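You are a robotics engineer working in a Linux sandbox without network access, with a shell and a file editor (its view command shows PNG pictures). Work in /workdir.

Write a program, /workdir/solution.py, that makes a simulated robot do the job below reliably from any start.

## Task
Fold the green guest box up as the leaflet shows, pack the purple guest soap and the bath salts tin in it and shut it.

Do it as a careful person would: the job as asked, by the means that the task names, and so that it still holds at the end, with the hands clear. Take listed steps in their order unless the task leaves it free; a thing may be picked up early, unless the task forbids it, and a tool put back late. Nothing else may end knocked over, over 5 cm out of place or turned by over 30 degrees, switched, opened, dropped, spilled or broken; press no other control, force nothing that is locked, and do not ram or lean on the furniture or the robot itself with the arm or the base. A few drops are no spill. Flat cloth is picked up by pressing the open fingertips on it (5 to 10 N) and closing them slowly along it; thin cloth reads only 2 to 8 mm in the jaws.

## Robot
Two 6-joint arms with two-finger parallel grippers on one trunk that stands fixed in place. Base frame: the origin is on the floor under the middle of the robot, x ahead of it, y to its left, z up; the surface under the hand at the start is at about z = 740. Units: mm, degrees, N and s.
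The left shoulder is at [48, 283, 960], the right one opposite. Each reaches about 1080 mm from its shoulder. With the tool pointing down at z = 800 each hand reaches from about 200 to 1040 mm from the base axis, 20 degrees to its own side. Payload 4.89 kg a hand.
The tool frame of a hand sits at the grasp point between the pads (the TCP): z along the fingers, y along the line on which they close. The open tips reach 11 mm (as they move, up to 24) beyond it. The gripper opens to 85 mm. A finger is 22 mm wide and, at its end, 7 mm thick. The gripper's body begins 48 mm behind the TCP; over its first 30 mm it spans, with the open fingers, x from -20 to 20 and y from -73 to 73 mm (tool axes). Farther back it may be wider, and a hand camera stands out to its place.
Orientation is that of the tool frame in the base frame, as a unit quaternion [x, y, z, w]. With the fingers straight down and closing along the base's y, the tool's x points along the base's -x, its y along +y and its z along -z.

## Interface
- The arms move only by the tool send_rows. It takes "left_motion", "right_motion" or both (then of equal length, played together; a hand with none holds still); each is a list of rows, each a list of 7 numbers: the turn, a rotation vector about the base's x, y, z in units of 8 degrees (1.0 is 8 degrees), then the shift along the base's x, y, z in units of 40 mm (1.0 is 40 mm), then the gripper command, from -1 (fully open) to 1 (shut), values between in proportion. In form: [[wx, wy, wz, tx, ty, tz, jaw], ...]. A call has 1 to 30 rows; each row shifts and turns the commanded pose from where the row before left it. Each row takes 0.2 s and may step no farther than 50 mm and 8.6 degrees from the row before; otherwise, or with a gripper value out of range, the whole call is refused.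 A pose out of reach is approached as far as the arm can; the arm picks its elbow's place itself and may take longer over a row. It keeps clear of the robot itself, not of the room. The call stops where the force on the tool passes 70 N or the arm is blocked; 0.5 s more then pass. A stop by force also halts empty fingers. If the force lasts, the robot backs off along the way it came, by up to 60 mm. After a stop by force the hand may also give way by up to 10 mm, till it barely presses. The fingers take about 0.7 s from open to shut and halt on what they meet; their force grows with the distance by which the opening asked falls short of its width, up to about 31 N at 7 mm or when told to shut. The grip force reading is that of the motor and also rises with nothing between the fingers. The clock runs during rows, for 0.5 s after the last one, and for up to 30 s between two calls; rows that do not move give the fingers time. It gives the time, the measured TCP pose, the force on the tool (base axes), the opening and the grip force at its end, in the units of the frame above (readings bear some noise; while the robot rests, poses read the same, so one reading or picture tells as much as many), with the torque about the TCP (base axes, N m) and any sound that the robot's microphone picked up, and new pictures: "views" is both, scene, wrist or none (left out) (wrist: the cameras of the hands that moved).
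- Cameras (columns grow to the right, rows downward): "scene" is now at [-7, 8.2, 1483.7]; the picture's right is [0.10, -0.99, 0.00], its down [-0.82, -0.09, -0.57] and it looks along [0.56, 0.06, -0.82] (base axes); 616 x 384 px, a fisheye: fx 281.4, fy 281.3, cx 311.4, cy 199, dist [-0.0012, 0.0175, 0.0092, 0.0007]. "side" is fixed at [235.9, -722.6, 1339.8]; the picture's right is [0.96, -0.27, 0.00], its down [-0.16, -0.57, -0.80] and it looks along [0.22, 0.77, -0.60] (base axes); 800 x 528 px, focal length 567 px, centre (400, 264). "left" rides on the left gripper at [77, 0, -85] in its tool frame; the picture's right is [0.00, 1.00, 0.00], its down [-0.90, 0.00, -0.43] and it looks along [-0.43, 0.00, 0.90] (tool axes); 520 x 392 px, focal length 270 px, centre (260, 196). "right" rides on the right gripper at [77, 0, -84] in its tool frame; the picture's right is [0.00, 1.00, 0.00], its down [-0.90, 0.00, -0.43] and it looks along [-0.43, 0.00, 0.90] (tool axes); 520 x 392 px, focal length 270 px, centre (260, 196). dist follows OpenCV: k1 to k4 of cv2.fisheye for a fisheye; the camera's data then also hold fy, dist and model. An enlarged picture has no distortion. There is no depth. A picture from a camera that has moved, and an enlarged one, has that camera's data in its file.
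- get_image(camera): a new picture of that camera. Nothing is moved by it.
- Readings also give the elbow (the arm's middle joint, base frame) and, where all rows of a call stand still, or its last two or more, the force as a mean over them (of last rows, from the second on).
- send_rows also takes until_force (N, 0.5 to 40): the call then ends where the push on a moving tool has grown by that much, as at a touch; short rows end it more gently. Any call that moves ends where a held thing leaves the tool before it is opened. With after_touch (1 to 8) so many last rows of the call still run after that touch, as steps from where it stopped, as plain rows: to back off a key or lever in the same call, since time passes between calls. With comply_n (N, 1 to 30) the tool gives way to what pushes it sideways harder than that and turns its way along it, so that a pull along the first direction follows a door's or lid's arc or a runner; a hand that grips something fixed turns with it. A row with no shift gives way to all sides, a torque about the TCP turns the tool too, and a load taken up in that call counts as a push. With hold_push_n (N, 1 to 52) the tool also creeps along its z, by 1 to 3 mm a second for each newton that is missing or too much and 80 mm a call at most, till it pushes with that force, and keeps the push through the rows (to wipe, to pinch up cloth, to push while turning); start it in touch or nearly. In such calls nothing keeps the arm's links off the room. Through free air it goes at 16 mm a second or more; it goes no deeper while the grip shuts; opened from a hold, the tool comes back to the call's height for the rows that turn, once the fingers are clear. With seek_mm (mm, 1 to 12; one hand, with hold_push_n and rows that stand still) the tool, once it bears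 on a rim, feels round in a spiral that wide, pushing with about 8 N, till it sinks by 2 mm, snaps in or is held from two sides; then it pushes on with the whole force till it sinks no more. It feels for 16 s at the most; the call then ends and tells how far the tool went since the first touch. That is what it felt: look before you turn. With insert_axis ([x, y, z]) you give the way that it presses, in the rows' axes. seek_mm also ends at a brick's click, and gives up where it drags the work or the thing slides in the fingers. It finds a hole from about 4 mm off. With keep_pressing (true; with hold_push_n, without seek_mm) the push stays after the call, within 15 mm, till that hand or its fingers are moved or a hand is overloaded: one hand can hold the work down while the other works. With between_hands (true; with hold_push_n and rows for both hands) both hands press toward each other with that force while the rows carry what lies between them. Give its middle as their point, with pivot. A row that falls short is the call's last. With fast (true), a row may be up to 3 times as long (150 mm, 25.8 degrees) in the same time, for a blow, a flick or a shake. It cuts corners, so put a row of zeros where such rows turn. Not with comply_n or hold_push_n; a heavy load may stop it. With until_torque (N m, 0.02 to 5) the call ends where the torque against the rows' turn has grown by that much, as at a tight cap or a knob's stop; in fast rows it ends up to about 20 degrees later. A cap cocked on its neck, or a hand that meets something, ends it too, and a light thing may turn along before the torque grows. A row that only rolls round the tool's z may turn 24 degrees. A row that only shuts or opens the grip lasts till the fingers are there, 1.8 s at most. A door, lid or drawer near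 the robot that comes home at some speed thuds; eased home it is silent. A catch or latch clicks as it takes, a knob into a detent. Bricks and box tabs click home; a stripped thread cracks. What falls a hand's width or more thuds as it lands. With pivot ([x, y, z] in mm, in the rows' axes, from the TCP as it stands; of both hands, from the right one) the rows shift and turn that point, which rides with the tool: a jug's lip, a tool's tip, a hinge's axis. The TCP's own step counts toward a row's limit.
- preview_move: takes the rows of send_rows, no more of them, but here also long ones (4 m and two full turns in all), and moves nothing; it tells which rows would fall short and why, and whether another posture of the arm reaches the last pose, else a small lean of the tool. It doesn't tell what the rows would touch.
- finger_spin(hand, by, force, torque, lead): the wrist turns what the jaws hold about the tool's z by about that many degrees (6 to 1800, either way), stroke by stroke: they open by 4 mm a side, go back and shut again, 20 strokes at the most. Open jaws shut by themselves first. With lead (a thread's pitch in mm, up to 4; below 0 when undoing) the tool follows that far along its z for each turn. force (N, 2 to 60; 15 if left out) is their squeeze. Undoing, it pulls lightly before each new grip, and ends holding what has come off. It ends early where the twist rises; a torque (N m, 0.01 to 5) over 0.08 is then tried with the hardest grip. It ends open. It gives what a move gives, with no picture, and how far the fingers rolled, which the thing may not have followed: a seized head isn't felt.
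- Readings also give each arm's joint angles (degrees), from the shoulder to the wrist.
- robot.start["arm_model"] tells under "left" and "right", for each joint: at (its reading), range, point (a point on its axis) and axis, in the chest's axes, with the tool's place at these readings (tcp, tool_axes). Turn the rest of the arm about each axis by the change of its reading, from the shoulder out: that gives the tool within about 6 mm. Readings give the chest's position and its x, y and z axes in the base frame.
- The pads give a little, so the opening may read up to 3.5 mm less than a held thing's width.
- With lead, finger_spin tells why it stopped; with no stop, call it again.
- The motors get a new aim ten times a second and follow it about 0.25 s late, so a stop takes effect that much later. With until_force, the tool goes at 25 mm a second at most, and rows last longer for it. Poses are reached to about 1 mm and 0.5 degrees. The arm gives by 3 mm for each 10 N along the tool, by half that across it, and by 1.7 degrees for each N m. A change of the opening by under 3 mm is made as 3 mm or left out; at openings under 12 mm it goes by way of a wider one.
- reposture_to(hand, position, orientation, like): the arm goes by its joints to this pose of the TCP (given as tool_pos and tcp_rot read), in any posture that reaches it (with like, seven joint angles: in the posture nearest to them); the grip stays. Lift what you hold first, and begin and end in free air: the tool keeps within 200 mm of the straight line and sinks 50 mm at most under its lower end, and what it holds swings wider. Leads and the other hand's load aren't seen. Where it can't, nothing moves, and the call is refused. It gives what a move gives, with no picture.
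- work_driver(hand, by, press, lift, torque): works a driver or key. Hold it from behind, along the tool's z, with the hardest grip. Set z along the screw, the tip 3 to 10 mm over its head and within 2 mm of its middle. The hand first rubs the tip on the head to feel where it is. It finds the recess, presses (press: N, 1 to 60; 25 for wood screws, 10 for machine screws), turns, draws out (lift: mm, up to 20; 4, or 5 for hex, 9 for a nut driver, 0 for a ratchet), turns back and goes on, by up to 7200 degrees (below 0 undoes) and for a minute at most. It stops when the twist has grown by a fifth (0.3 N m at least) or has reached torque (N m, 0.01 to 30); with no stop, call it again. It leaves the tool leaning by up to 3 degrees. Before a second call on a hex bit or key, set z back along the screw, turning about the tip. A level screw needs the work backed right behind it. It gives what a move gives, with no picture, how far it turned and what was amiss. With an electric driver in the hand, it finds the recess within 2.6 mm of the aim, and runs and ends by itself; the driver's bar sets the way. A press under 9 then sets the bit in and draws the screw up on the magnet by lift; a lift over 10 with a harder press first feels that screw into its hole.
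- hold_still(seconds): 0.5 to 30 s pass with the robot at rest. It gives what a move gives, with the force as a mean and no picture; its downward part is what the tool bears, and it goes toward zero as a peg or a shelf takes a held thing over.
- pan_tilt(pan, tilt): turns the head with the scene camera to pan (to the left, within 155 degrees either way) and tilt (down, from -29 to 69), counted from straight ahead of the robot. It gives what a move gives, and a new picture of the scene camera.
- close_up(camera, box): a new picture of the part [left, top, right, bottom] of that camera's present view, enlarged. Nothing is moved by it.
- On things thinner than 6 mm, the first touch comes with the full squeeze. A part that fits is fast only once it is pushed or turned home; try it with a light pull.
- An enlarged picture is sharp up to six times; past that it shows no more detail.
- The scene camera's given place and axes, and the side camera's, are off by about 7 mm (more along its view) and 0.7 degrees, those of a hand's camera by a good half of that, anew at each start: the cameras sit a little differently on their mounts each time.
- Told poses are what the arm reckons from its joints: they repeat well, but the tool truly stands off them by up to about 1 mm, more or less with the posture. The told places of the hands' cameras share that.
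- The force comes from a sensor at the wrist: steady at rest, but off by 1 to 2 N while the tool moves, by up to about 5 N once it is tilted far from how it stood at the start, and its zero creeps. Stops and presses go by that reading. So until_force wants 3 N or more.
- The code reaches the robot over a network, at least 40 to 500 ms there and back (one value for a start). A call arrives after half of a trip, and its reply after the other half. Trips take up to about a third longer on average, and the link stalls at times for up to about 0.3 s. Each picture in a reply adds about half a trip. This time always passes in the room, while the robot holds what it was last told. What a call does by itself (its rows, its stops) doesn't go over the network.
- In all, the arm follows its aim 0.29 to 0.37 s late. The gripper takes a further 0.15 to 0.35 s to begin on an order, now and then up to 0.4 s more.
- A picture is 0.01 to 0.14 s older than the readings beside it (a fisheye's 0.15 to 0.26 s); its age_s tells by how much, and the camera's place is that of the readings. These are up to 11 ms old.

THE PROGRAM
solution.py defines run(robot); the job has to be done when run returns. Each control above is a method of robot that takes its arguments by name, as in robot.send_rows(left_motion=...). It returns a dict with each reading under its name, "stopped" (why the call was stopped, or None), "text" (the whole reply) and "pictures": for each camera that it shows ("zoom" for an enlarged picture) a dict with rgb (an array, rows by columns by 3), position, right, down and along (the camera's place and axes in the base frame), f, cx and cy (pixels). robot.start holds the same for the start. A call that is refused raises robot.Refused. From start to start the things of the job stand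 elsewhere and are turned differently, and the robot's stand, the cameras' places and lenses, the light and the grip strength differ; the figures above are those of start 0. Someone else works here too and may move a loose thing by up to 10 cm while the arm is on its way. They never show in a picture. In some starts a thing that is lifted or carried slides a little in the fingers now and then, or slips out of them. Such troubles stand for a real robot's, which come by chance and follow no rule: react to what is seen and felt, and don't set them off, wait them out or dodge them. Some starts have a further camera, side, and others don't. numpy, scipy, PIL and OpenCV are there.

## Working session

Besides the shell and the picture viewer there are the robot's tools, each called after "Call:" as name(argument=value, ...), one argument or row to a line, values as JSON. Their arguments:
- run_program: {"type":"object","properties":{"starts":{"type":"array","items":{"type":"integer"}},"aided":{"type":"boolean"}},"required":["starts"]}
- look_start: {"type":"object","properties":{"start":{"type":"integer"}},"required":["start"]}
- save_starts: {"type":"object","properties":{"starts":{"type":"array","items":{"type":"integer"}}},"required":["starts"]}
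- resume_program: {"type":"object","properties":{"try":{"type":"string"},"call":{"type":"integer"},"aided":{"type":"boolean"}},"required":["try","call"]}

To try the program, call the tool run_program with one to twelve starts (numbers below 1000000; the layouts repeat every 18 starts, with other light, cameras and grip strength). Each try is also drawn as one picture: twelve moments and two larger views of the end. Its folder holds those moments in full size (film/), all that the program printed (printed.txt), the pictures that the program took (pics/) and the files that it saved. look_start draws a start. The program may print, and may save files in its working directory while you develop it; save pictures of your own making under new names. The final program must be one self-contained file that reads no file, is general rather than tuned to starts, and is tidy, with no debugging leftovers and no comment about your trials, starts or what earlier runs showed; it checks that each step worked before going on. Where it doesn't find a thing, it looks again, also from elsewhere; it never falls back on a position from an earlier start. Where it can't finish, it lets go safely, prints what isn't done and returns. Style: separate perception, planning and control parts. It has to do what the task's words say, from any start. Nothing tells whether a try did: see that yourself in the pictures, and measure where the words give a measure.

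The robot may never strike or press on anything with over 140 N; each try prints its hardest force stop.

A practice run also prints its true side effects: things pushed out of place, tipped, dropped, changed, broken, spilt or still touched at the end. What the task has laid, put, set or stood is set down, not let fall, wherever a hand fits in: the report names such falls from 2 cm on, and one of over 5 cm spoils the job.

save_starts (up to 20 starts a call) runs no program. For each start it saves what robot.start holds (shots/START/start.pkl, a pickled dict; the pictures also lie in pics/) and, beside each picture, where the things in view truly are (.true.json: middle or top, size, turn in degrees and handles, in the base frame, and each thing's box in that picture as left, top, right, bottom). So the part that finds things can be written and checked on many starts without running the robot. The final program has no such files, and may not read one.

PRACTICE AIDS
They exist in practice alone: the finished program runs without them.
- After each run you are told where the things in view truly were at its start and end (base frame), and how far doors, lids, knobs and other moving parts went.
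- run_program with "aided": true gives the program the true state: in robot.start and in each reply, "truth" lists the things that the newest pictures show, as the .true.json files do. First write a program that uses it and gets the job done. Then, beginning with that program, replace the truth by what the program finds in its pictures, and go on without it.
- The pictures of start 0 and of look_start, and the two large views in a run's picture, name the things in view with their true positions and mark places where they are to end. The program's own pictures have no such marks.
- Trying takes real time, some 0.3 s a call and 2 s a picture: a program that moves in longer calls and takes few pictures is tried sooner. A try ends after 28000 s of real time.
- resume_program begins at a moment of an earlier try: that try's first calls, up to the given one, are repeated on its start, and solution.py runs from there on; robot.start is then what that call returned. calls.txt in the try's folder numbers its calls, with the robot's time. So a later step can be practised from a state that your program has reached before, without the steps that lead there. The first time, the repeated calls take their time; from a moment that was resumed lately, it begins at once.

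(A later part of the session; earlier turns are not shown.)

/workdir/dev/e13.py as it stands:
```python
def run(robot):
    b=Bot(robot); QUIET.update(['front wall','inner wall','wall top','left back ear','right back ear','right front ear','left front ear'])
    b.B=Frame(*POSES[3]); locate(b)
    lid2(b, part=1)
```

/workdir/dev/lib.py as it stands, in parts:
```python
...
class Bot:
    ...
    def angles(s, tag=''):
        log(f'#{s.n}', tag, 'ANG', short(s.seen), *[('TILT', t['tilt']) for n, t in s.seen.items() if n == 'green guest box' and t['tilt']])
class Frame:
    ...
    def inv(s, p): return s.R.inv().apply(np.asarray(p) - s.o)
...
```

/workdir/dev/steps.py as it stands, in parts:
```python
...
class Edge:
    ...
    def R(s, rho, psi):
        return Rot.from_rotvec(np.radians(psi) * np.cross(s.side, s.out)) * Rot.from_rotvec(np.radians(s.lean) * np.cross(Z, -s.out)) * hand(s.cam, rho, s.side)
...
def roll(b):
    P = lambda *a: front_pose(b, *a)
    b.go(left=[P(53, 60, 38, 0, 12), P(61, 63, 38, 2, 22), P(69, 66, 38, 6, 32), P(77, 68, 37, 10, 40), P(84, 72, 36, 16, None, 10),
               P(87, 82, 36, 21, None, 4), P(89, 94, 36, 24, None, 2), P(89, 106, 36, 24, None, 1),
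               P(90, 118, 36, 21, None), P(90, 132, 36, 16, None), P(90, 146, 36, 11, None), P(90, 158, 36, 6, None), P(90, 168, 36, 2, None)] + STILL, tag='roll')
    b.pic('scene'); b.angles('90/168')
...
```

View /workdir/dev/a.png

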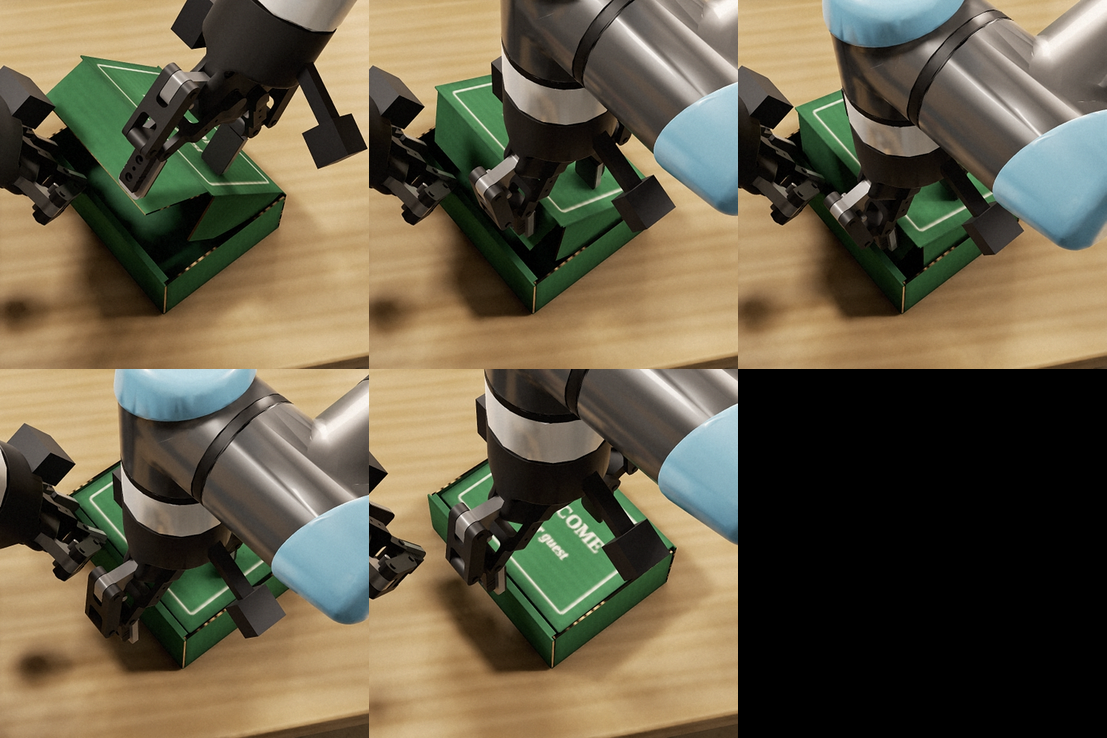

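```bash
cd /workdir
cat dev/rect.py dev/mont.py; cat > /tmp/lay.py <<'EOF'
import json,glob,pickle,numpy as np,cv2
P=json.load(open('/workdir/dev/poses.json'))
ims=[]
for n in range(18):
    st=pickle.load(open(f'/workdir/shots/{n}/start.pkl','rb')); c=st['pictures']['scene']
    th={}
    for f in glob.glob(f'/workdir/shots/{n}/pics/*.true.json'):
        for t in json.load(open(f))['things']: th[t['name']]=t
    if n==0: print({k:v for k,v in c.items() if k!='rgb'}, st.keys())
    xs=np.arange(1000,50,-4.); ys=np.arange(650,-750,-4.)
    X,Y=np.meshgrid(xs,ys,indexing='ij'); d=np.stack([X,Y,0*X+740],-1)-c['position']
    x,y,z=d@c['right'],d@c['down'],d@c['along']; r=np.hypot(x,y); t=np.arctan2(r,z); k=c['dist']; td=t*(1+k[0]*t**2+k[1]*t**4+k[2]*t**6+k[3]*t**8)
    im=cv2.remap(np.asarray(c['rgb'],np.uint8),(c['cx']+c['f']*td*x/r).astype('f4'),(c['cy']+c['fy']*td*y/r).astype('f4'),1)
    for xx in (250,500): cv2.line(im,(0,int((1000-xx)/4)),(349,int((1000-xx)/4)),(0,0,255),1)
    cv2.line(im,(int(650/4),0),(int(650/4),240),(0,0,255),1)
    cv2.putText(im,str(n),(4,18),0,.7,(255,255,0),2); ims.append(im)
    g=lambda k:(th[k]['centre'][:2],th[k]['yaw']) if k in th else None
    print(n,st['head pan, tilt'],'side' in st['pictures'],'tray',g('red soap tray'),'leaf',g('guest box leaflet'),'z',th['green guest box']['foot_top_z'], [k for k in th if 'green' not in k and k not in('red soap tray','guest box leaflet','purple guest soap','bath salts tin')])
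M=np.vstack([np.hstack(ims[i:i+4]+[0*ims[0]]*(4-len(ims[i:i+4]))) for i in range(0,18,4)])
cv2.imwrite('/workdir/dev/a.png',M[...,::-1])
EOF
python3 /tmp/lay.py
```

```text
import json,sys,numpy as np,cv2
from PIL import Image
from scipy.spatial.transform import Rotation as Rot
# rectify the two top-down wrist pictures of run 003 to the box frame
outs=[]
for k in (1,2):
    c=json.load(open(f'/workdir/runs/003_start0/pics/00{k}_right.json')); im=np.array(Image.open(f'/workdir/runs/003_start0/pics/00{k}_right.png').convert('RGB'))
    s=3.4; V,U=np.meshgrid(np.arange(-290,185,1/s),np.arange(-145,0,1/s))
    R=Rot.from_euler('z',-1.35,degrees=True).as_matrix()
    P=np.stack([U,V,U*0+1.5],-1)@R.T+[439.3,-79.24,740]-c['position']
    z=P@c['along']; x=c['cx']+c['f']*(P@c['right'])/z-0.5; y=c['cy']+c['f']*(P@c['down'])/z-0.5
    o=cv2.remap(im,x.astype('f4'),y.astype('f4'),cv2.INTER_CUBIC)
    for v in range(-280,185,20):
        X=int((v+290)*s); cv2.line(o,(X,0),(X,8),(0,0,255),1); cv2.putText(o,str(v),(X-14,22),0,0.4,(0,0,255),1)
    for u in range(-140,0,20):
        Y=int((u+145)*s); cv2.line(o,(0,Y),(8,Y),(0,0,255),1); cv2.putText(o,str(u),(10,Y+4),0,0.4,(0,0,255),1)
    outs.append(o)
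    g=o[...,1].astype(int)-o[...,0]; m=(g>15).astype('u1'); cs,_=cv2.findContours(m,cv2.RETR_LIST,cv2.CHAIN_APPROX_NONE)
    for cc in cs:
        if len(cc)>100:
            a=cv2.approxPolyDP(cc,2.0,True)[:,0]; print(k,[(round(-145+p[1]/s,1),round(-290+p[0]/s,1)) for p in a.tolist() if -145+p[1]/s<-32 or len(cc)<400])
Image.fromarray(np.vstack(outs)).save('/workdir/dev/a.png')
import sys
from PIL import Image
# usage: mont.py out cols scale files...
out=sys.argv[1]; cols=int(sys.argv[2]); sc=float(sys.argv[3]); fs=sys.argv[4:]
ims=[Image.open(f).convert('RGB') for f in fs]
ims=[i.resize((int(i.width*sc),int(i.height*sc)),Image.LANCZOS) for i in ims]
w=max(i.width for i in ims); h=max(i.height for i in ims)
rows=(len(ims)+cols-1)//cols
W=Image.new('RGB',(w*cols,h*rows))
for k,i in enumerate(ims): W.paste(i,(w*(k%cols),h*(k//cols)))
W.save(out)
{'position': array([  -7. ,    8.2, 1483.7]), 'right': array([ 0.104 , -0.9946,  0.    ]), 'down': array([-0.8192, -0.0857, -0.5671]), 'along': array([ 0.5641,  0.059 , -0.8236]), 'f': 281.4, 'cx': 311.4, 'cy': 199.0, 'fy': 281.3, 'dist': array([-0.0012,  0.0175,  0.0092,  0.0007]), 'model': 'fisheye', 'age_s': 0.177} dict_keys(['stopped', 'text', 'clock', 'left_tool_pos', 'left_tcp_rot', 'left_contact_force', 'left_torque', 'left_gripper_width', 'left_gripper_force', 'left_joint angles', 'left_elbow', 'right_tool_pos', 'right_tcp_rot', 'right_contact_force', 'right_torque', 'right_gripper_width', 'right_gripper_force', 'right_joint angles', 'right_elbow', 'chest position', 'chest axes', 'head pan, tilt', 'pictures', 'arm_model'])
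0 [6.0, 55.4] True tray ([446.0, 221.0], 84.0) leaf ([719.0, -43.0], -77.0) z [740.0, 742.0] []
1 [33.9, 68.8] True tray None leaf ([656.0, -219.0], -89.0) z [740.0, 742.0] []
2 [20.7, 57.1] True tray ([341.0, 269.0], -41.0) leaf ([655.0, -159.0], -90.0) z [740.0, 742.0] []
3 [-10.9, 52.8] True tray ([407.0, 258.0], 44.0) leaf ([745.0, -129.0], -95.0) z [740.0, 742.0] []
4 [20.8, 41.0] True tray ([394.0, 161.0], 146.0) leaf ([719.0, -134.0], -72.0) z [740.0, 742.0] []
5 [-7.8, 52.9] True tray ([473.0, 124.0], -147.0) leaf ([712.0, -228.0], -88.0) z [740.0, 742.0] []
6 [-2.1, 60.6] True tray ([357.0, 82.0], -93.0) leaf ([677.0, -287.0], -105.0) z [740.0, 742.0] []
7 [14.4, 56.6] True tray ([463.0, 190.0], 87.0) leaf ([785.0, -119.0], -82.0) z [740.0, 742.0] []
8 [27.6, 66.1] True tray ([539.0, 159.0], -52.0) leaf ([709.0, -241.0], -94.0) z [740.0, 742.0] []
9 [-10.9, 52.0] True tray ([334.0, 228.0], 96.0) leaf ([678.0, 3.0], -89.0) z [740.0, 742.0] []
10 [7.8, 59.4] True tray ([449.0, 299.0], 151.0) leaf ([676.0, -108.0], -99.0) z [740.0, 742.0] []
11 [5.6, 59.8] True tray ([432.0, 282.0], 78.0) leaf ([742.0, -35.0], -86.0) z [740.0, 742.0] []
12 [-21.4, 42.0] True tray ([451.0, 162.0], 106.0) leaf ([669.0, -199.0], -94.0) z [740.0, 742.0] []
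13 [-5.6, 47.9] True tray ([483.0, 66.0], 124.0) leaf ([726.0, -344.0], -100.0) z [740.0, 742.0] []
14 [42.2, 54.9] True tray ([374.0, 298.0], -129.0) leaf ([687.0, -75.0], -81.0) z [740.0, 742.0] []
15 [7.9, 62.3] True tray ([335.0, 298.0], -21.0) leaf ([688.0, -119.0], -87.0) z [740.0, 742.0] []
16 [-11.8, 50.2] True tray ([490.0, 162.0], -158.0) leaf ([696.0, -199.0], -96.0) z [740.0, 742.0] []
17 [-11.6, 61.6] True tray ([379.0, 121.0], 65.0) leaf ([727.0, -165.0], -81.0) z [740.0, 742.0] []
```

View /workdir/dev/a.png

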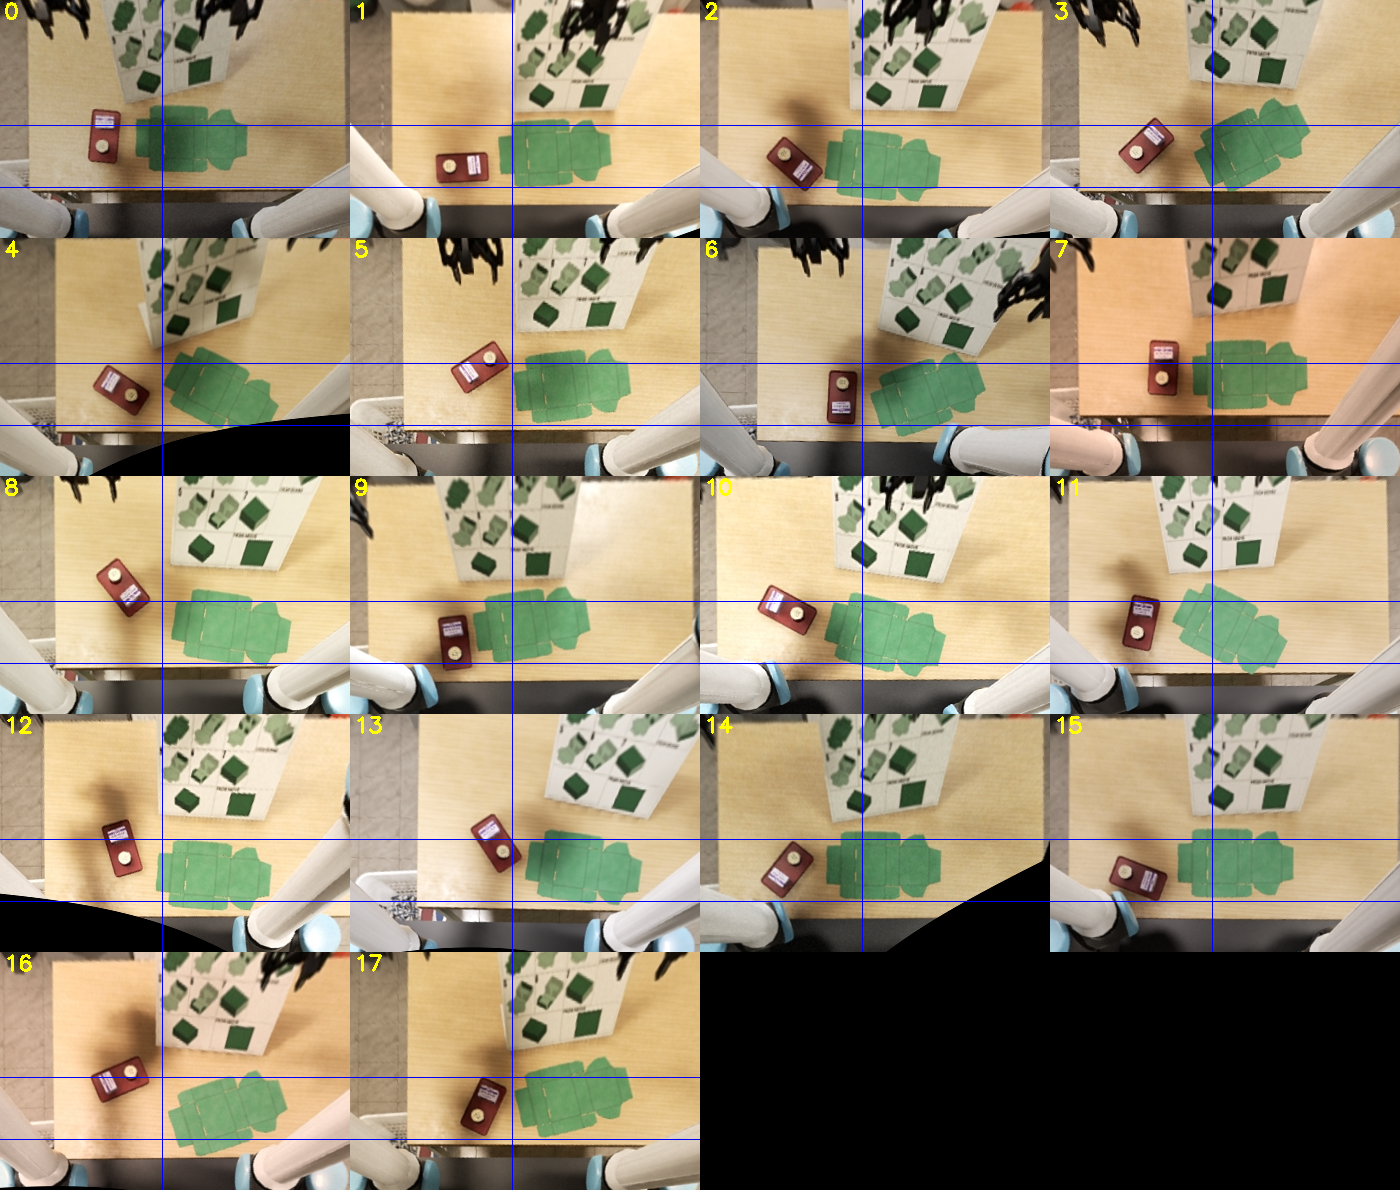

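```bash
cd /workdir; for f in e6 e7 e8 e9 e10; do echo "## $f"; cat dev/$f.py; done; for r in 017 018 019 020 021; do echo "## $r"; cut -c1-190 runs/${r}_start3/log.txt | tail -22; done
```

```text
## e6
def run(robot):
    b=Bot(robot); i,b.B=layout(robot)
    sides(b); ears(b); front(b)
    unhold(b,'right'); park(b,'right'); locate(b); shot(b)
## e7
def run(robot):
    b=Bot(robot); b.B=Frame(*POSES[3]); locate(b); h='right'
    b.p['left']=b.p['left']-10*Z; b.w['left']=36
    out=U; L=54.4
    for cam,lean,press,v in ((-V,12,0.3,-10),(-V,12,2,-10),(-V,0,0.3,-10),(-V,0,2,-10),(-V,-8,1,-10),(-U,0,1,-30),(-U,10,1,-40)):
        R = hand(cam, lean, -out); H = A(81,v, 0)
        o = R.inv().apply(-out); o = A(11 * np.sign(o[0]), 0, 0) if abs(o[0]) > .5 else A(0, 5.2 * np.sign(o[1]), 0)
        P = lambda s, z: W(b, H + s * out + z * Z, R, 0, o)
        move(b,h,[P(L+6,25),P(L+5,5)]); ez = where(b, h, o)[2] - 5; f0 = F(b, h)
        move(b, h, [P(L + 5, 2 - ez), P(L + 5, 0 - ez), P(L + 5, -1.5 - ez), P(L + 5, -3 - ez)])
        zt=where(b,h,o)[2]; z0=zt-ez-press; res=[]
        for s in (4,1.5,0,-1.5,-3,-4.5):
            move(b,h,[P(L+s,z0)]); p=where(b,h,o); f=F(b,h)-f0
            res.append(f'[{s}: {p[0]-135.4:.1f} z{p[2]-zt:.1f} F{f[0]:.1f},{f[2]:.1f}]')
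        log(cam,lean,press,f'ez{ez:.1f} zt{zt:.1f}',*res)
        move(b,h,[P(L-2,z0+1),P(L+5,z0+3),P(L+6,25)])
## e8
def run(robot):
    b=Bot(robot); b.B=Frame(*POSES[3]); locate(b)
    b.p['right']=b.p['right']-10*Z; b.w['right']=24
    roll(b)
## e9
def run(robot):
    b=Bot(robot); P = lambda *a: front_pose(b, *a)
    b.B=Frame(*POSES[3]); locate(b)
    b.p['right']=b.p['right']-10*Z; b.w['right']=24
    b.go(left=[P(25, 45, 42, 0, 0), P(10, 30, 42, 0, 0), P(4,20,42,0,0)])
    unhold(b,'right',80); draw_sides(b); locate(b)
    b.go(left=[P(10, 35, 42, 0, 0), P(17, 44, 42, 0, 0), P(25, 52, 42, 0, 0), P(35, 52, 40, 0, 0), P(45, 52, 38, 0, 0)], tag='raise1')
    locate(b)
    roll(b); seat(b)
    unhold(b,'right'); park(b,'right'); locate(b); shot(b)
## e10
def run(robot):
    b=Bot(robot)
    b.B=Frame(*POSES[3]); locate(b)
    b.p['right']=b.p['right']-4*Z; b.w['right']=49; b.w['left']=7.5
    b.go(right=STILL)
    seat(b)
    unhold(b,'right'); park(b,'right'); locate(b); shot(b)
## 017
#1 LOC moved (1.0 -0.9) -0.1 FW=36 IW=54 LBE=88 LFE=84 LS=72 RBE=85 RFE=84 RS=73 WT=13
#4 draw t117 R(-0.4 -61.4 39.2) e(-0.4 0.7 0.0) F(0 0 0) w48.4 
#5 drawn ANG FW=13 IW=26 LBE=87 LFE=84 LS=72 RBE=85 RFE=84 RS=73
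#6 LOC moved (-2.5 -53.0) -0.5 FW=13 IW=26 LBE=87 LFE=84 LS=72 RBE=85 RFE=84 RS=73
#8 raise2 t120 L(0.1 60.6 68.5) e(0.1 1.7 1.2) F(0 9 4) w39.6 
#9 84/72 ANG FW=13 IW=26 LBE=87 LFE=84 LS=72 RBE=85 RFE=84 RS=73
#10 roll1 t123 L(0.7 46.3 45.2) e(0.6 1.2 2.4) F(-0 9 5) 2d w41.1 
#11 89/106 ANG FW=13 IW=26 LBE=87 LFE=84 LS=72 RBE=85 RFE=84 RS=73
#13 roll3 t126 L(0.5 50.9 27.2) e(0.5 -0.2 -0.4) F(0 0 0) w23.5 
#14 90/146 ANG FW=13 IW=26 LBE=87 LFE=84 LS=72 RBE=85 RFE=84 RS=73
#16 roll4 t128 L(0.2 57.8 23.9) e(0.2 1.4 0.6) F(1 6 2) w11.7 
#17 90/168 ANG FW=13 IW=26 LBE=87 LFE=84 LS=72 RBE=85 RFE=84 RS=73
#18 pinch t130 L(0.4 59.8 24.0) e(0.3 1.7 1.8) F(1 9 4) 2d w3.5 
#19 90/178 ANG FW=13 IW=26 LBE=87 LFE=84 LS=72 RBE=85 RFE=84 RS=73
#21 down t132 L(0.2 59.4 19.1) e(0.1 1.5 1.9) F(0 9 6) 2d w3.5 
#22 down ANG FW=13 IW=26 LBE=87 LFE=84 LS=72 RBE=85 RFE=84 RS=73
#23 open t134 L(0.3 59.2 19.4) e(0.2 1.2 1.9) F(1 9 6) 2d w23.5 
#24 open ANG FW=13 IW=26 LBE=87 LFE=84 LS=72 RBE=85 RFE=84 RS=73
#27 LOC moved (0.0 0.0) 0.0 FW=13 IW=26 LBE=87 LFE=84 LS=72 RBE=85 RFE=84 RS=73
#31 LOC moved (0 0) 0.0 FW=13 IW=26 LBE=87 LFE=84 RBE=85 RFE=84
## 018
#1 LOC moved (1.0 -0.9) -0.1 FW=36 IW=54 LBE=88 LFE=84 LS=72 RBE=85 RFE=84 RS=73 WT=13
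#5 draw t133 R(1.3 -61.9 44.1) e(1.1 0.4 4.5) F(1 0 12) w50.8 
#6 drawn ANG IW=26 LBE=88 LFE=84 LS=92 RBE=85 RFE=84 RS=92
#7 LOC moved (0.4 -0.3) -0.2 FW=3 IW=26 LBE=88 LFE=84 LS=91 RBE=85 RFE=84 RS=91
#9 raise1 t136 L(0.6 111.4 75.0) e(0.5 0.4 0.4) F(1 1 0) 
#10 LOC moved (0 -0.3) 0.0 BW=4 FW=28 IW=62 LBE=90 LFE=86 LS=90 RBE=87 RFE=86 RS=90 WT=13 ('TILT', 4)
#11 raise2 t138 L(0.6 59.4 67.8) e(0.5 0.3 0.6) F(0 -0 2) w40.0 
#12 84/72 ANG FW=87 IW=58 LBE=88 LFE=90 LS=92 RBE=86 RFE=90 RS=92 WT=10
#13 roll1 t141 L(0.4 45.7 42.7) e(0.3 0.1 0.3) F(0 -1 3) w40.5 
#14 89/106 ANG FW=90 IW=92 LBE=88 LFE=90 LS=92 RBE=86 RFE=90 RS=92 WT=13
#16 roll3 t143 L(0.5 51.7 27.9) e(0.4 0.6 0.3) F(0 -2 2) w24.0 
#17 90/146 ANG FW=89 IW=135 LBE=88 LFE=90 LS=92 RBE=86 RFE=90 RS=92 WT=10
#19 roll4 t146 L(0.8 55.9 24.2) e(0.7 -0.9 0.9) F(1 -4 2) w13.6 
#20 90/168 ANG FW=90 IW=136 LBE=88 LFE=90 LS=92 RBE=86 RFE=90 RS=92 WT=29
#21 pinch t148 L(0.5 59.4 22.4) e(0.4 0.6 0.3) F(1 -1 0) w6.4 
#22 90/178 ANG FW=90 IW=126 LBE=88 LFE=90 LS=92 RBE=86 RFE=90 RS=92 WT=53
#24 down t150 L(0.7 59.5 19.9) e(0.6 0.6 2.8) F(1 3 6) w5.9 
#25 down ANG FW=90 IW=125 LBE=88 LFE=90 LS=92 RBE=86 RFE=90 RS=92 WT=54
#26 open t152 L(0.7 59.6 20.5) e(0.6 0.8 3.0) F(1 -1 0) w24.0 
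#27 open ANG FW=90 IW=122 LBE=88 LFE=90 LS=92 RBE=86 RFE=90 RS=92 WT=43
#30 LOC moved (0.1 1.1) 0.0 BW=2 FW=52 IW=76 LBE=88 LFE=90 LS=92 RBE=86 RFE=89 RS=91 WT=27 ('TILT', 2)
#34 LOC moved (-0.2 0.2) -0.1 FW=52 IW=76 LBE=87 LFE=84 RBE=85 RFE=84 WT=27
## 019
#10 roll t141 L(0.5 56.7 23.5) e(0.5 -0.1 0.2) F(0 -1 0) w14.1 stopped in row 14 (left hand): the held thing left the tool; the c
#11 roll t142 L(0.5 56.8 23.8) e(0 0.1 0.3) F(0 -1 0) w13.6 R(0.9 -61.4 42.9) e(0.7 0 3.1) F(0 2 10) w51.7 
#12 90/168 ANG FW=90 IW=135 LBE=88 LFE=90 LS=92 RBE=86 RFE=90 RS=92 WT=30
#13 loose t146 L(-0.1 60.3 20.0) e(-0.2 1.2 0.0) F(-1 -0 -0) w7.7 stopped in row 4 (left hand): the held thing left the tool; the co
#14 loose t148 L(-0.1 59.9 20.1) e(0.0 -0.4 0.1) F(0 -1 0) w8.8 R(0.5 -61.5 42.4) e(0.4 -0.1 2.7) F(-0 -0 9) w51.7 
#15 loose ANG FW=90 IW=128 LBE=88 LFE=90 LS=92 RBE=86 RFE=90 RS=92 WT=47
#16 tilt t150 L(-23.8 58.5 24.8) e(0.3 -0.3 0.9) F(4 5 3) w8.8 
#17 tilt ANG FW=90 IW=128 LBE=88 LFE=90 LS=92 RBE=86 RFE=90 RS=92 WT=47
#19 press 58 t152 L(-23.7 58.7 19.2) e(0.5 -0.2 1.2) F(1 4 6) w8.8 
#20 press ANG FW=90 IW=127 LBE=88 LFE=90 LS=92 RBE=86 RFE=90 RS=92 WT=49
#21 press 54 t154 L(-23.8 58.7 15.5) e(0.4 -0.2 1.5) F(1 4 6) w8.8 
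#22 press ANG FW=90 IW=127 LBE=88 LFE=90 LS=92 RBE=86 RFE=90 RS=92 WT=49
#23 press 50 t156 L(-23.7 58.7 12.5) e(0.4 -0.1 2.6) F(2 8 10) w8.8 
#24 press ANG FW=90 IW=126 LBE=88 LFE=90 LS=92 RBE=86 RFE=90 RS=92 WT=51
#25 press 46 t157 L(-23.1 58.2 11.1) e(0.8 -0.7 5.4) F(-0 9 19) w8.8 
#26 press ANG FW=90 IW=118 LBE=88 LFE=90 LS=92 RBE=86 RFE=90 RS=92 WT=59
#27 press 42 t159 L(-22.5 58.0 9.3) e(1.3 -0.9 7.7) F(-0 8 26) w9.7 
#28 press ANG FW=90 IW=105 LBE=88 LFE=90 LS=92 RBE=87 RFE=90 RS=92 WT=72
#30 open t162 L(-24.7 58.4 24.0) e(-0.9 -0.6 -0.2) F(1 2 1) w24.4 
#31 open ANG BW=4 FW=90 IW=114 LBE=90 LFE=90 LS=92 RBE=89 RFE=90 RS=90 WT=53 ('TILT', 4)
#34 LOC moved (-8.1 4.6) 2.7 BW=7 FW=52 IW=77 LBE=88 LFE=89 LS=91 RBE=86 RFE=88 RS=91 WT=35 ('TILT', 7)
#38 LOC moved (-0.4 0.3) 0.2 FW=51 IW=72 LBE=83 LFE=85 RBE=82 RFE=86 WT=35
## 020
#1 LOC moved (1.2 -0.6) -0.4 FW=90 IW=128 LBE=88 LFE=90 LS=92 RBE=86 RFE=90 RS=92 WT=47
#3 tilt t152 L(-27.0 58.3 27.9) e(0.5 0.1 0.9) F(3 0 2) w9.7 
#4 tilt ANG FW=90 IW=129 LBE=88 LFE=90 LS=92 RBE=86 RFE=90 RS=92 WT=44 ('TILT', 1)
#6 press 50 t154 L(-26.9 58.4 21.0) e(0.7 0.1 2.0) F(1 2 7) w9.9 
#7 press ANG FW=90 IW=128 LBE=88 LFE=90 LS=92 RBE=86 RFE=90 RS=92 WT=46
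#8 press 44 t156 L(-26.1 58.4 18.4) e(1.1 0.1 5.8) F(0 4 21) w10.3 
#9 press ANG FW=90 IW=114 LBE=88 LFE=90 LS=92 RBE=86 RFE=90 RS=92 WT=61
#10 press 40 t158 L(-25.9 58.2 17.0) e(1.3 -0.1 8.5) F(-2 8 32) 2d w10.3 
#11 press ANG FW=90 IW=103 LBE=88 LFE=90 LS=92 RBE=86 RFE=90 RS=92 WT=72
#12 press 36 t160 L(-25.7 58.1 16.2) e(1.3 -0.2 11.9) F(-2 11 41) 2d w9.9 
#13 press ANG FW=90 IW=101 LBE=88 LFE=90 LS=92 RBE=86 RFE=90 RS=92 WT=74
#14 close t162 L(-25.5 59.2 16.0) e(1.5 -1.5 11.7) F(-3 2 38) 2d w9.9 
#15 closed ANG FW=90 IW=102 LBE=88 LFE=90 LS=92 RBE=86 RFE=90 RS=92 WT=75
#17 more t164 L(-25.1 58.8 15.3) e(1.8 -1.8 16.2) F(-4 8 55) 3d w9.9 
#18 more ANG FW=90 IW=102 LBE=88 LFE=90 LS=92 RBE=86 RFE=90 RS=92 WT=75
#19 open t167 L(-27.4 50.9 33.1) e(0.1 0.2 0.1) F(1 3 1) w24.4 
#20 open ANG FW=90 IW=100 LBE=88 LFE=90 LS=92 RBE=86 RFE=90 RS=92 WT=52 ('TILT', 1)
#23 LOC moved (-2.6 -8.7) 1.8 FW=51 IW=70 LBE=96 LFE=89 LS=92 RBE=86 RFE=86 RS=82 WT=39
#27 LOC moved (0.1 0.0) -0.1 FW=49 IW=67 LBE=88 LFE=84 RBE=85 RFE=86 WT=38
## 021
#1 LOC moved (1.2 -0.6) -0.4 FW=90 IW=128 LBE=88 LS=92 RBE=86 RS=92 WT=47
#3 tilt t152 L(-26.8 58.5 20.5) e(0 -0.3 0.8) F(1 2 5) w9.9 
#4 close t155 L(-26.7 60.1 19.6) e(0.0 -0.1 0) F(1 2 2) w6.4 
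#5 closed ANG FW=90 IW=126 LBE=88 LS=92 RBE=86 RS=92 WT=54
#6 press 48 t156 L(-26.5 60.3 18.3) e(0.3 0.1 3.7) F(-0 5 15) w6.4 
#7 press ANG FW=90 IW=125 LBE=88 LS=92 RBE=86 RS=92 WT=55
#8 press 44 t158 L(-25.9 60.2 16.3) e(0.6 0.1 6.0) F(-2 7 24) w6.4 
#9 press ANG FW=90 IW=114 LBE=88 LS=92 RBE=86 RS=92 WT=66
#10 press 40 t159 L(-25.6 60.1 15.0) e(0.7 -0.1 8.9) F(-2 7 31) 2d w6.8 
#11 press ANG FW=90 IW=106 LBE=88 LS=92 RBE=86 RS=92 WT=74
#12 press 36 t161 L(-25.1 59.9 13.5) e(1.1 -0.3 11.5) F(-3 12 39) 2d w6.4  heard: click, click
#13 press ANG FW=90 IW=92 LBE=88 LS=91 RBE=86 RS=91 WT=89
#15 open t164 L(-26.9 51.5 31.0) e(-0.2 0.4 0.2) F(1 3 2) w24.4 
#16 open ANG FW=90 IW=92 LBE=88 LS=91 RBE=87 RFE=90 RS=92 WT=88 ('TILT', 1)
#19 LOC moved (-1.9 0.3) 1.2 FW=90 IW=92 LBE=88 LS=91 RBE=87 RFE=90 RS=92 WT=88
#23 LOC moved (-0.3 0.2) 0.1 FW=90 IW=92 LBE=88 RBE=85 RFE=90 RS=91 WT=88
```

```bash
cd /workdir; python3 dev/mont.py dev/a.png 3 0.9 shots/0/pics/000_left.png shots/7/pics/000_left.png shots/10/pics/000_left.png runs/003_start0/pics/001_right.png runs/003_start0/pics/001_left.png shots/6/pics/000_right.png; python3 -c "
import pickle
m=pickle.load(open('shots/0/start.pkl','rb'))['arm_model']['right']
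for k,v in m.items(): print(k,v)"
```

```text
at [14.47, 7.21, 0.0, 99.75, 106.95, 90.01, 14.5]
range [[-170.0, 170.0], [-95.0, 112.0], [0.0, 0.0], [2.0, 164.0], [-66.0, 273.0], [-170.0, 170.0], [-175.0, 175.0]]
point [[60.0, -420.0, 0.0], [25.5, -286.4, 0.0], [25.5, -286.4, 0.0], [109.9, -399.9, 421.6], [473.0, -306.2, 307.3], [441.2, -183.3, 307.3], [538.1, -158.3, 207.3]]
axis [[0.0, 0.0, 1.0], [-0.2498, 0.9683, 0.0], [0.0, 0.0, 0.0], [-0.2498, 0.9683, 0.0], [0.2498, -0.9683, 0.0], [-0.9683, -0.2498, 0.0001], [0.0, -0.0002, -1.0]]
slides [False, False, False, False, False, False, False]
tcp [538.1, -158.3, 65.2]
tool_axes [[-1.0, 0.0006, 0.0], [0.0006, 1.0, -0.0002], [0.0, -0.0002, -1.0]]
```

View /workdir/dev/a.png

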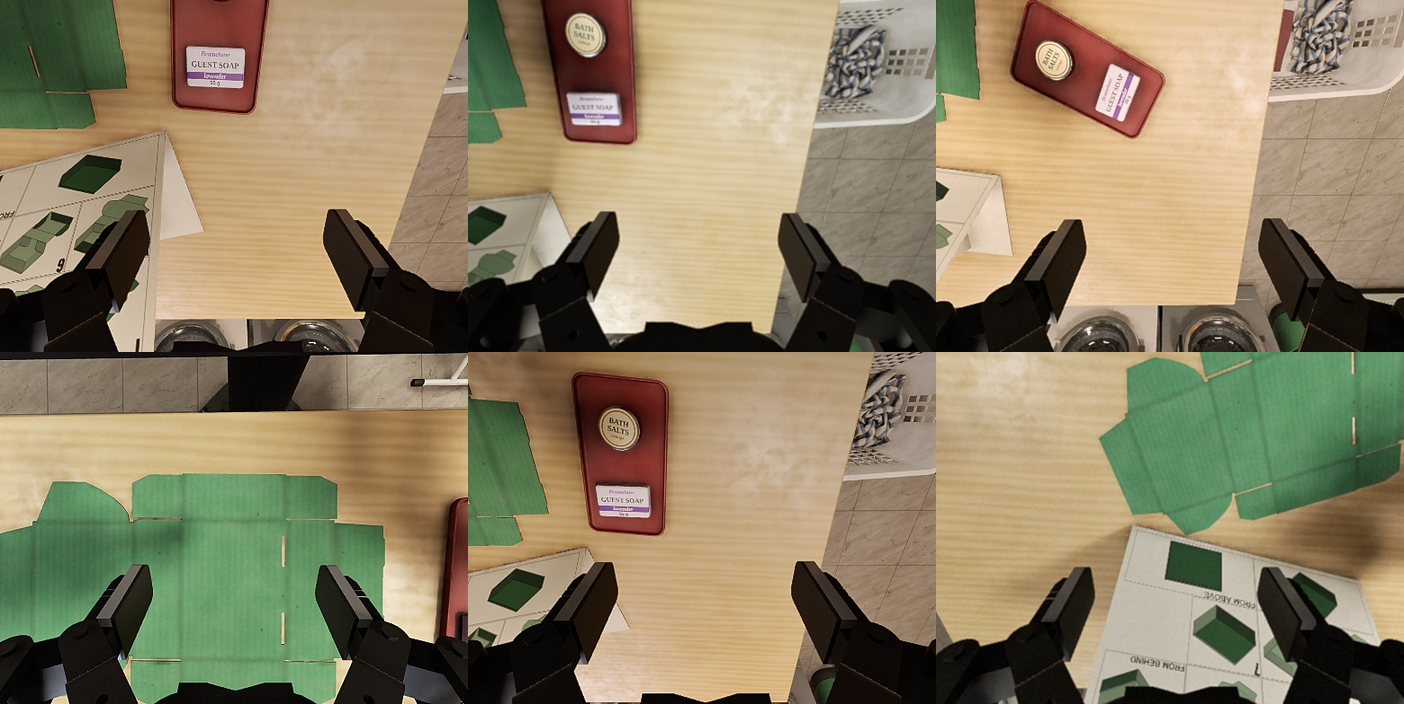

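```bash
mkdir -p /workdir/src; cd /workdir; cat > src/1_geometry.py <<'EOF'
"""Folds the green guest box as its leaflet shows, packs the soap and the tin, and shuts it.

Parts: geometry, the box, perception, planning, control, the job.
Units are mm, degrees and newtons. Most poses are given in the box's own frame: the origin lies
on the table under the middle of the base, u points to the far side, v to the front wall, z up.
"""
from typing import NamedTuple

import cv2
import numpy as np
from scipy import ndimage, optimize
from scipy.spatial.transform import Rotation

# ======================================================================================
# Geometry
# ======================================================================================

U, V, Z = np.eye(3)
TABLE = 740.0
HANDS = ('left', 'right')


class Trouble(Exception):
    """A step did not work."""


def vec(*values):
    return np.array(values, float)


def unit(v):
    return v / np.linalg.norm(v, axis=-1, keepdims=True)


def sind(angle):
    return np.sin(np.radians(angle))


def cosd(angle):
    return np.cos(np.radians(angle))


def turn(axis, angle):
    return Rotation.from_rotvec(np.radians(angle) * axis)


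def finger_reach(opening):
    """How far the fingertips stand beyond the TCP; they swing on an arc as they close."""
    return np.sqrt(59.4 ** 2 - (opening / 2 - 5.33) ** 2) - 35.3


class Pose(NamedTuple):
    """Place and orientation of a TCP, and the opening of the jaws."""
    p: np.ndarray
    R: Rotation
    w: float

    @property
    def tips(self):
        return self.p + self.R.apply(Z) * finger_reach(self.w)

    def moved(self, shift):
        return self._replace(p=self.p + shift)

    def backed(self, distance):
        return self.moved(-distance * self.R.apply(Z))

    def opened(self, opening):
        return self._replace(w=opening)

    def at_height(self, z):
        return self.moved((z - self.tips[2]) * Z)


class Frame:
    """A place on the table: x, y and turn in the robot's base frame."""

    def __init__(self, x, y, yaw):
        self.place = vec(x, y, yaw)
        self.origin = vec(x, y, TABLE)
        self.rot = turn(Z, yaw)

    def to_base(self, points):
        return self.origin + np.asarray(points) @ self.rot.as_matrix().T

    def from_base(self, points):
        return (np.asarray(points) - self.origin) @ self.rot.as_matrix()

    def pose_to_base(self, pose):
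        return Pose(self.to_base(pose.p), self.rot * pose.R, pose.w)

    def pose_from_base(self, pose):
        return Pose(self.from_base(pose.p), self.rot.inv() * pose.R, pose.w)


ON_TABLE = Frame(0, 0, 0)


class Obstacle(NamedTuple):
    """A rectangle on the table that the box and the hands keep off."""
    frame: Frame
    half: np.ndarray
    height: float
    recedes: float

    def gap(self, points):
        local = self.frame.from_base(points)
        over = np.abs(local[..., :2]) - self.half
        gap = np.linalg.norm(np.maximum(over, 0), axis=-1) + np.minimum(over.max(-1), 0)
        return np.where(local[..., 2] > self.height, np.inf, gap + self.recedes * local[..., 2])


EOF
cat > src/2_box.py <<'EOF'
# ======================================================================================
# The box
# ======================================================================================

CARD = 1.5
WALL = 54.1
LID = 116.9


class Panel(NamedTuple):
    """A piece of the flat blank: what it hangs on, its crease, and its outline."""
    parent: str
    hinge: np.ndarray
    out: np.ndarray
    outline: list


def mirrored(half):
    return half + [(-u, v) for u, v in reversed(half)]


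def blank_panels():
    panels = {
        'base': Panel('', vec(0, 0, 0), U, mirrored([(81, -62), (81, 62)])),
        'front wall': Panel('base', vec(0, 62, 0), V, mirrored([(81, 62), (81, 116)])),
        'wall top': Panel('front wall', vec(0, 116, 0), V, mirrored([(78, 116), (78, 120.7)])),
        'inner wall': Panel('wall top', vec(0, 120.7, 0), V, mirrored([(78, 120.7), (74, 172.3)])),
        'back wall': Panel('base', vec(0, -62, 0), -V, mirrored([(81, -62), (81, -116.1)])),
        'lid': Panel('back wall', vec(0, -116.1, 0), -V, mirrored([(78.5, -116.1), (78.5, -233)])),
        'flap': Panel('lid', vec(0, -233, 0), -V, mirrored([(74, -233), (62, -279.3)])),
    }
    side = [(81, -59.6), (135.4, -59.6), (135.4, 59.6), (81, 59.6)]
    ear = [(83.5, 59.6), (133.9, 59.6), (133.9, 98), (124, 118), (83.5, 118)]
    wing = [(77.4, -122), (87.9, -124.6), (97.4, -130.6), (106.4, -140.1), (116.4, -155.1),
            (125.7, -172.5), (125.7, -209), (77.4, -227.5)]
    for where, su in (('near', -1), ('far', 1)):
        panels[where + ' side'] = Panel('base', 81 * su * U, su * U, [(su * u, v) for u, v in side])
        panels[where + ' wing'] = Panel('lid', 77.4 * su * U, su * U, [(su * u, v) for u, v in wing])
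        for end, sv in ((' back ear', -1), (' front ear', 1)):
            panels[where + end] = Panel(where + ' side', 59.6 * sv * V, sv * V,
                                        [(su * u, sv * v) for u, v in ear])
    return panels


PANELS = blank_panels()


def lineage(name):
    """The panel and all that it hangs on, without the base."""
    return [] if name == 'base' else [name] + lineage(PANELS[name].parent)


def box_shape(angles):
    """Outlines of all panels, folded by the given angles: top faces if flat, else outer faces."""
    shape = {}
    for name, panel in PANELS.items():
        folded = [link for link in lineage(name) if angles.get(link)]
        points = np.array([(u, v, 0 if folded else CARD) for u, v in panel.outline], float)
        for link in folded:
            pivot = PANELS[link].hinge + CARD / 2 * Z
            points = pivot + turn(np.cross(PANELS[link].out, Z), angles[link]).apply(points - pivot)
        shape[name] = points
    return shape


def rim_points(outline, spacing):
    """Points along an outline, clear of its corners, and the outline's direction at each."""
    points, directions = [], []
    for a, b in zip(outline, np.roll(outline, -1, axis=0)):
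        count = int(np.linalg.norm(b - a) / spacing)
        points += [a + (b - a) * (i + .5) / count for i in range(count)]
        directions += [unit(b - a)] * count
    return np.reshape(points, (-1, 3)), np.reshape(directions, (-1, 3))


class BoxState:
    """Where the box lies, how its creases stand, and which of them are springy."""

    def __init__(self, frame):
        self.frame = frame
        self.angles = {}
        self.springy = set()

    def note(self, angles, firm=False):
        self.angles.update(angles)
        self.springy = self.springy - set(angles) if firm else self.springy | set(angles)

    def firm_panels(self):
        return [name for name in PANELS if not self.springy.intersection(lineage(name))]


class Item(NamedTuple):
    """A thing to pack: its length, the width across which it is gripped, and its height."""
    name: str
    length: float
    width: float
    height: float


SOAP = Item('soap', 72, 46, 18)
TIN = Item('tin', 50, 50, 19)


EOF
cat > /tmp/items.py <<'EOF'
import json,glob,pickle,numpy as np,cv2
ims=[]
for n in range(18):
    st=pickle.load(open(f'/workdir/shots/{n}/start.pkl','rb')); c=st['pictures']['left']
    th={t['name']:t for t in json.load(open(f'/workdir/shots/{n}/pics/000_left.true.json'))['things']}
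    print(n,st['chest position'],np.round(st['left_tool_pos']),np.round(st['right_tool_pos']), round(c['f']), c['rgb'].shape)
    for k in ('purple guest soap','bath salts tin'):
        if k in th and len(ims)<16:
            x0,y0=th[k]['centre'][:2]; X,Y=np.meshgrid(np.arange(-50,50,.4)+x0,np.arange(50,-50,-.4)+y0); d=np.stack([X,Y,0*X+763.5],-1)-c['position']
            z=d@c['along']; ims.append(cv2.remap(c['rgb'],(c['cx']+c['f']*(d@c['right'])/z-.5).astype('f4'),(c['cy']+c['f']*(d@c['down'])/z-.5).astype('f4'),2))
ims+=[0*ims[0]]*(16-len(ims))
cv2.imwrite('/workdir/dev/a.png',np.vstack([np.hstack(ims[i:i+5]) for i in (0,5,10)])[...,::-1])
EOF
python3 /tmp/items.py
```

```text
0 [0.1, 0.1, 960.0] [ 555.  240. 1010.] [ 538. -158. 1025.] 270 (392, 520, 3)
1 [-0.0, 0.1, 960.0] [ 646.  330. 1051.] [ 528. -188.  987.] 270 (392, 520, 3)
2 [-0.3, 0.1, 959.8] [ 581.  442. 1026.] [ 549. -111. 1000.] 270 (392, 520, 3)
3 [-0.1, 0.2, 960.1] [568. 249. 976.] [ 626. -199. 1058.] 270 (392, 520, 3)
4 [0.1, -0.1, 960.0] [ 602.  193. 1077.] [ 679. -397.  984.] 270 (392, 520, 3)
5 [-0.0, 0.0, 960.2] [554.  87. 988.] [ 588. -287. 1004.] 270 (392, 520, 3)
6 [0.1, -0.1, 959.9] [602. 109. 972.] [ 441. -400. 1012.] 270 (392, 520, 3)
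7 [-0.0, -0.3, 960.1] [ 524.  343. 1035.] [ 715. -237.  991.] 270 (392, 520, 3)
8 [0.0, 0.1, 960.1] [605. 190. 975.] [ 617. -307. 1058.] 270 (392, 520, 3)
9 [-0.0, 0.1, 960.0] [531. 429. 978.] [ 556.  -73. 1066.] 270 (392, 520, 3)
10 [0.1, 0.0, 960.2] [ 504.  420. 1058.] [ 551. -102.  995.] 270 (392, 520, 3)
11 [-0.0, 0.1, 960.0] [652. 476. 976.] [ 558.  -56. 1080.] 270 (392, 520, 3)
12 [0.0, 0.1, 960.0] [673. 379. 977.] [ 660. -301. 1070.] 270 (392, 520, 3)
13 [-0.1, -0.1, 960.0] [ 625.  150. 1074.] [ 647. -352. 1060.] 270 (392, 520, 3)
14 [0.1, -0.2, 960.1] [ 491.  407. 1071.] [ 558.  -58. 1062.] 270 (392, 520, 3)
15 [0.1, 0.1, 960.0] [ 554.  486. 1051.] [ 560.  -16. 1066.] 270 (392, 520, 3)
16 [-0.1, 0.2, 959.9] [ 712.  272. 1007.] [ 587. -333.  979.] 270 (392, 520, 3)
17 [0.0, 0.0, 960.1] [ 610.  260. 1025.] [ 536. -302. 1044.] 270 (392, 520, 3)
```

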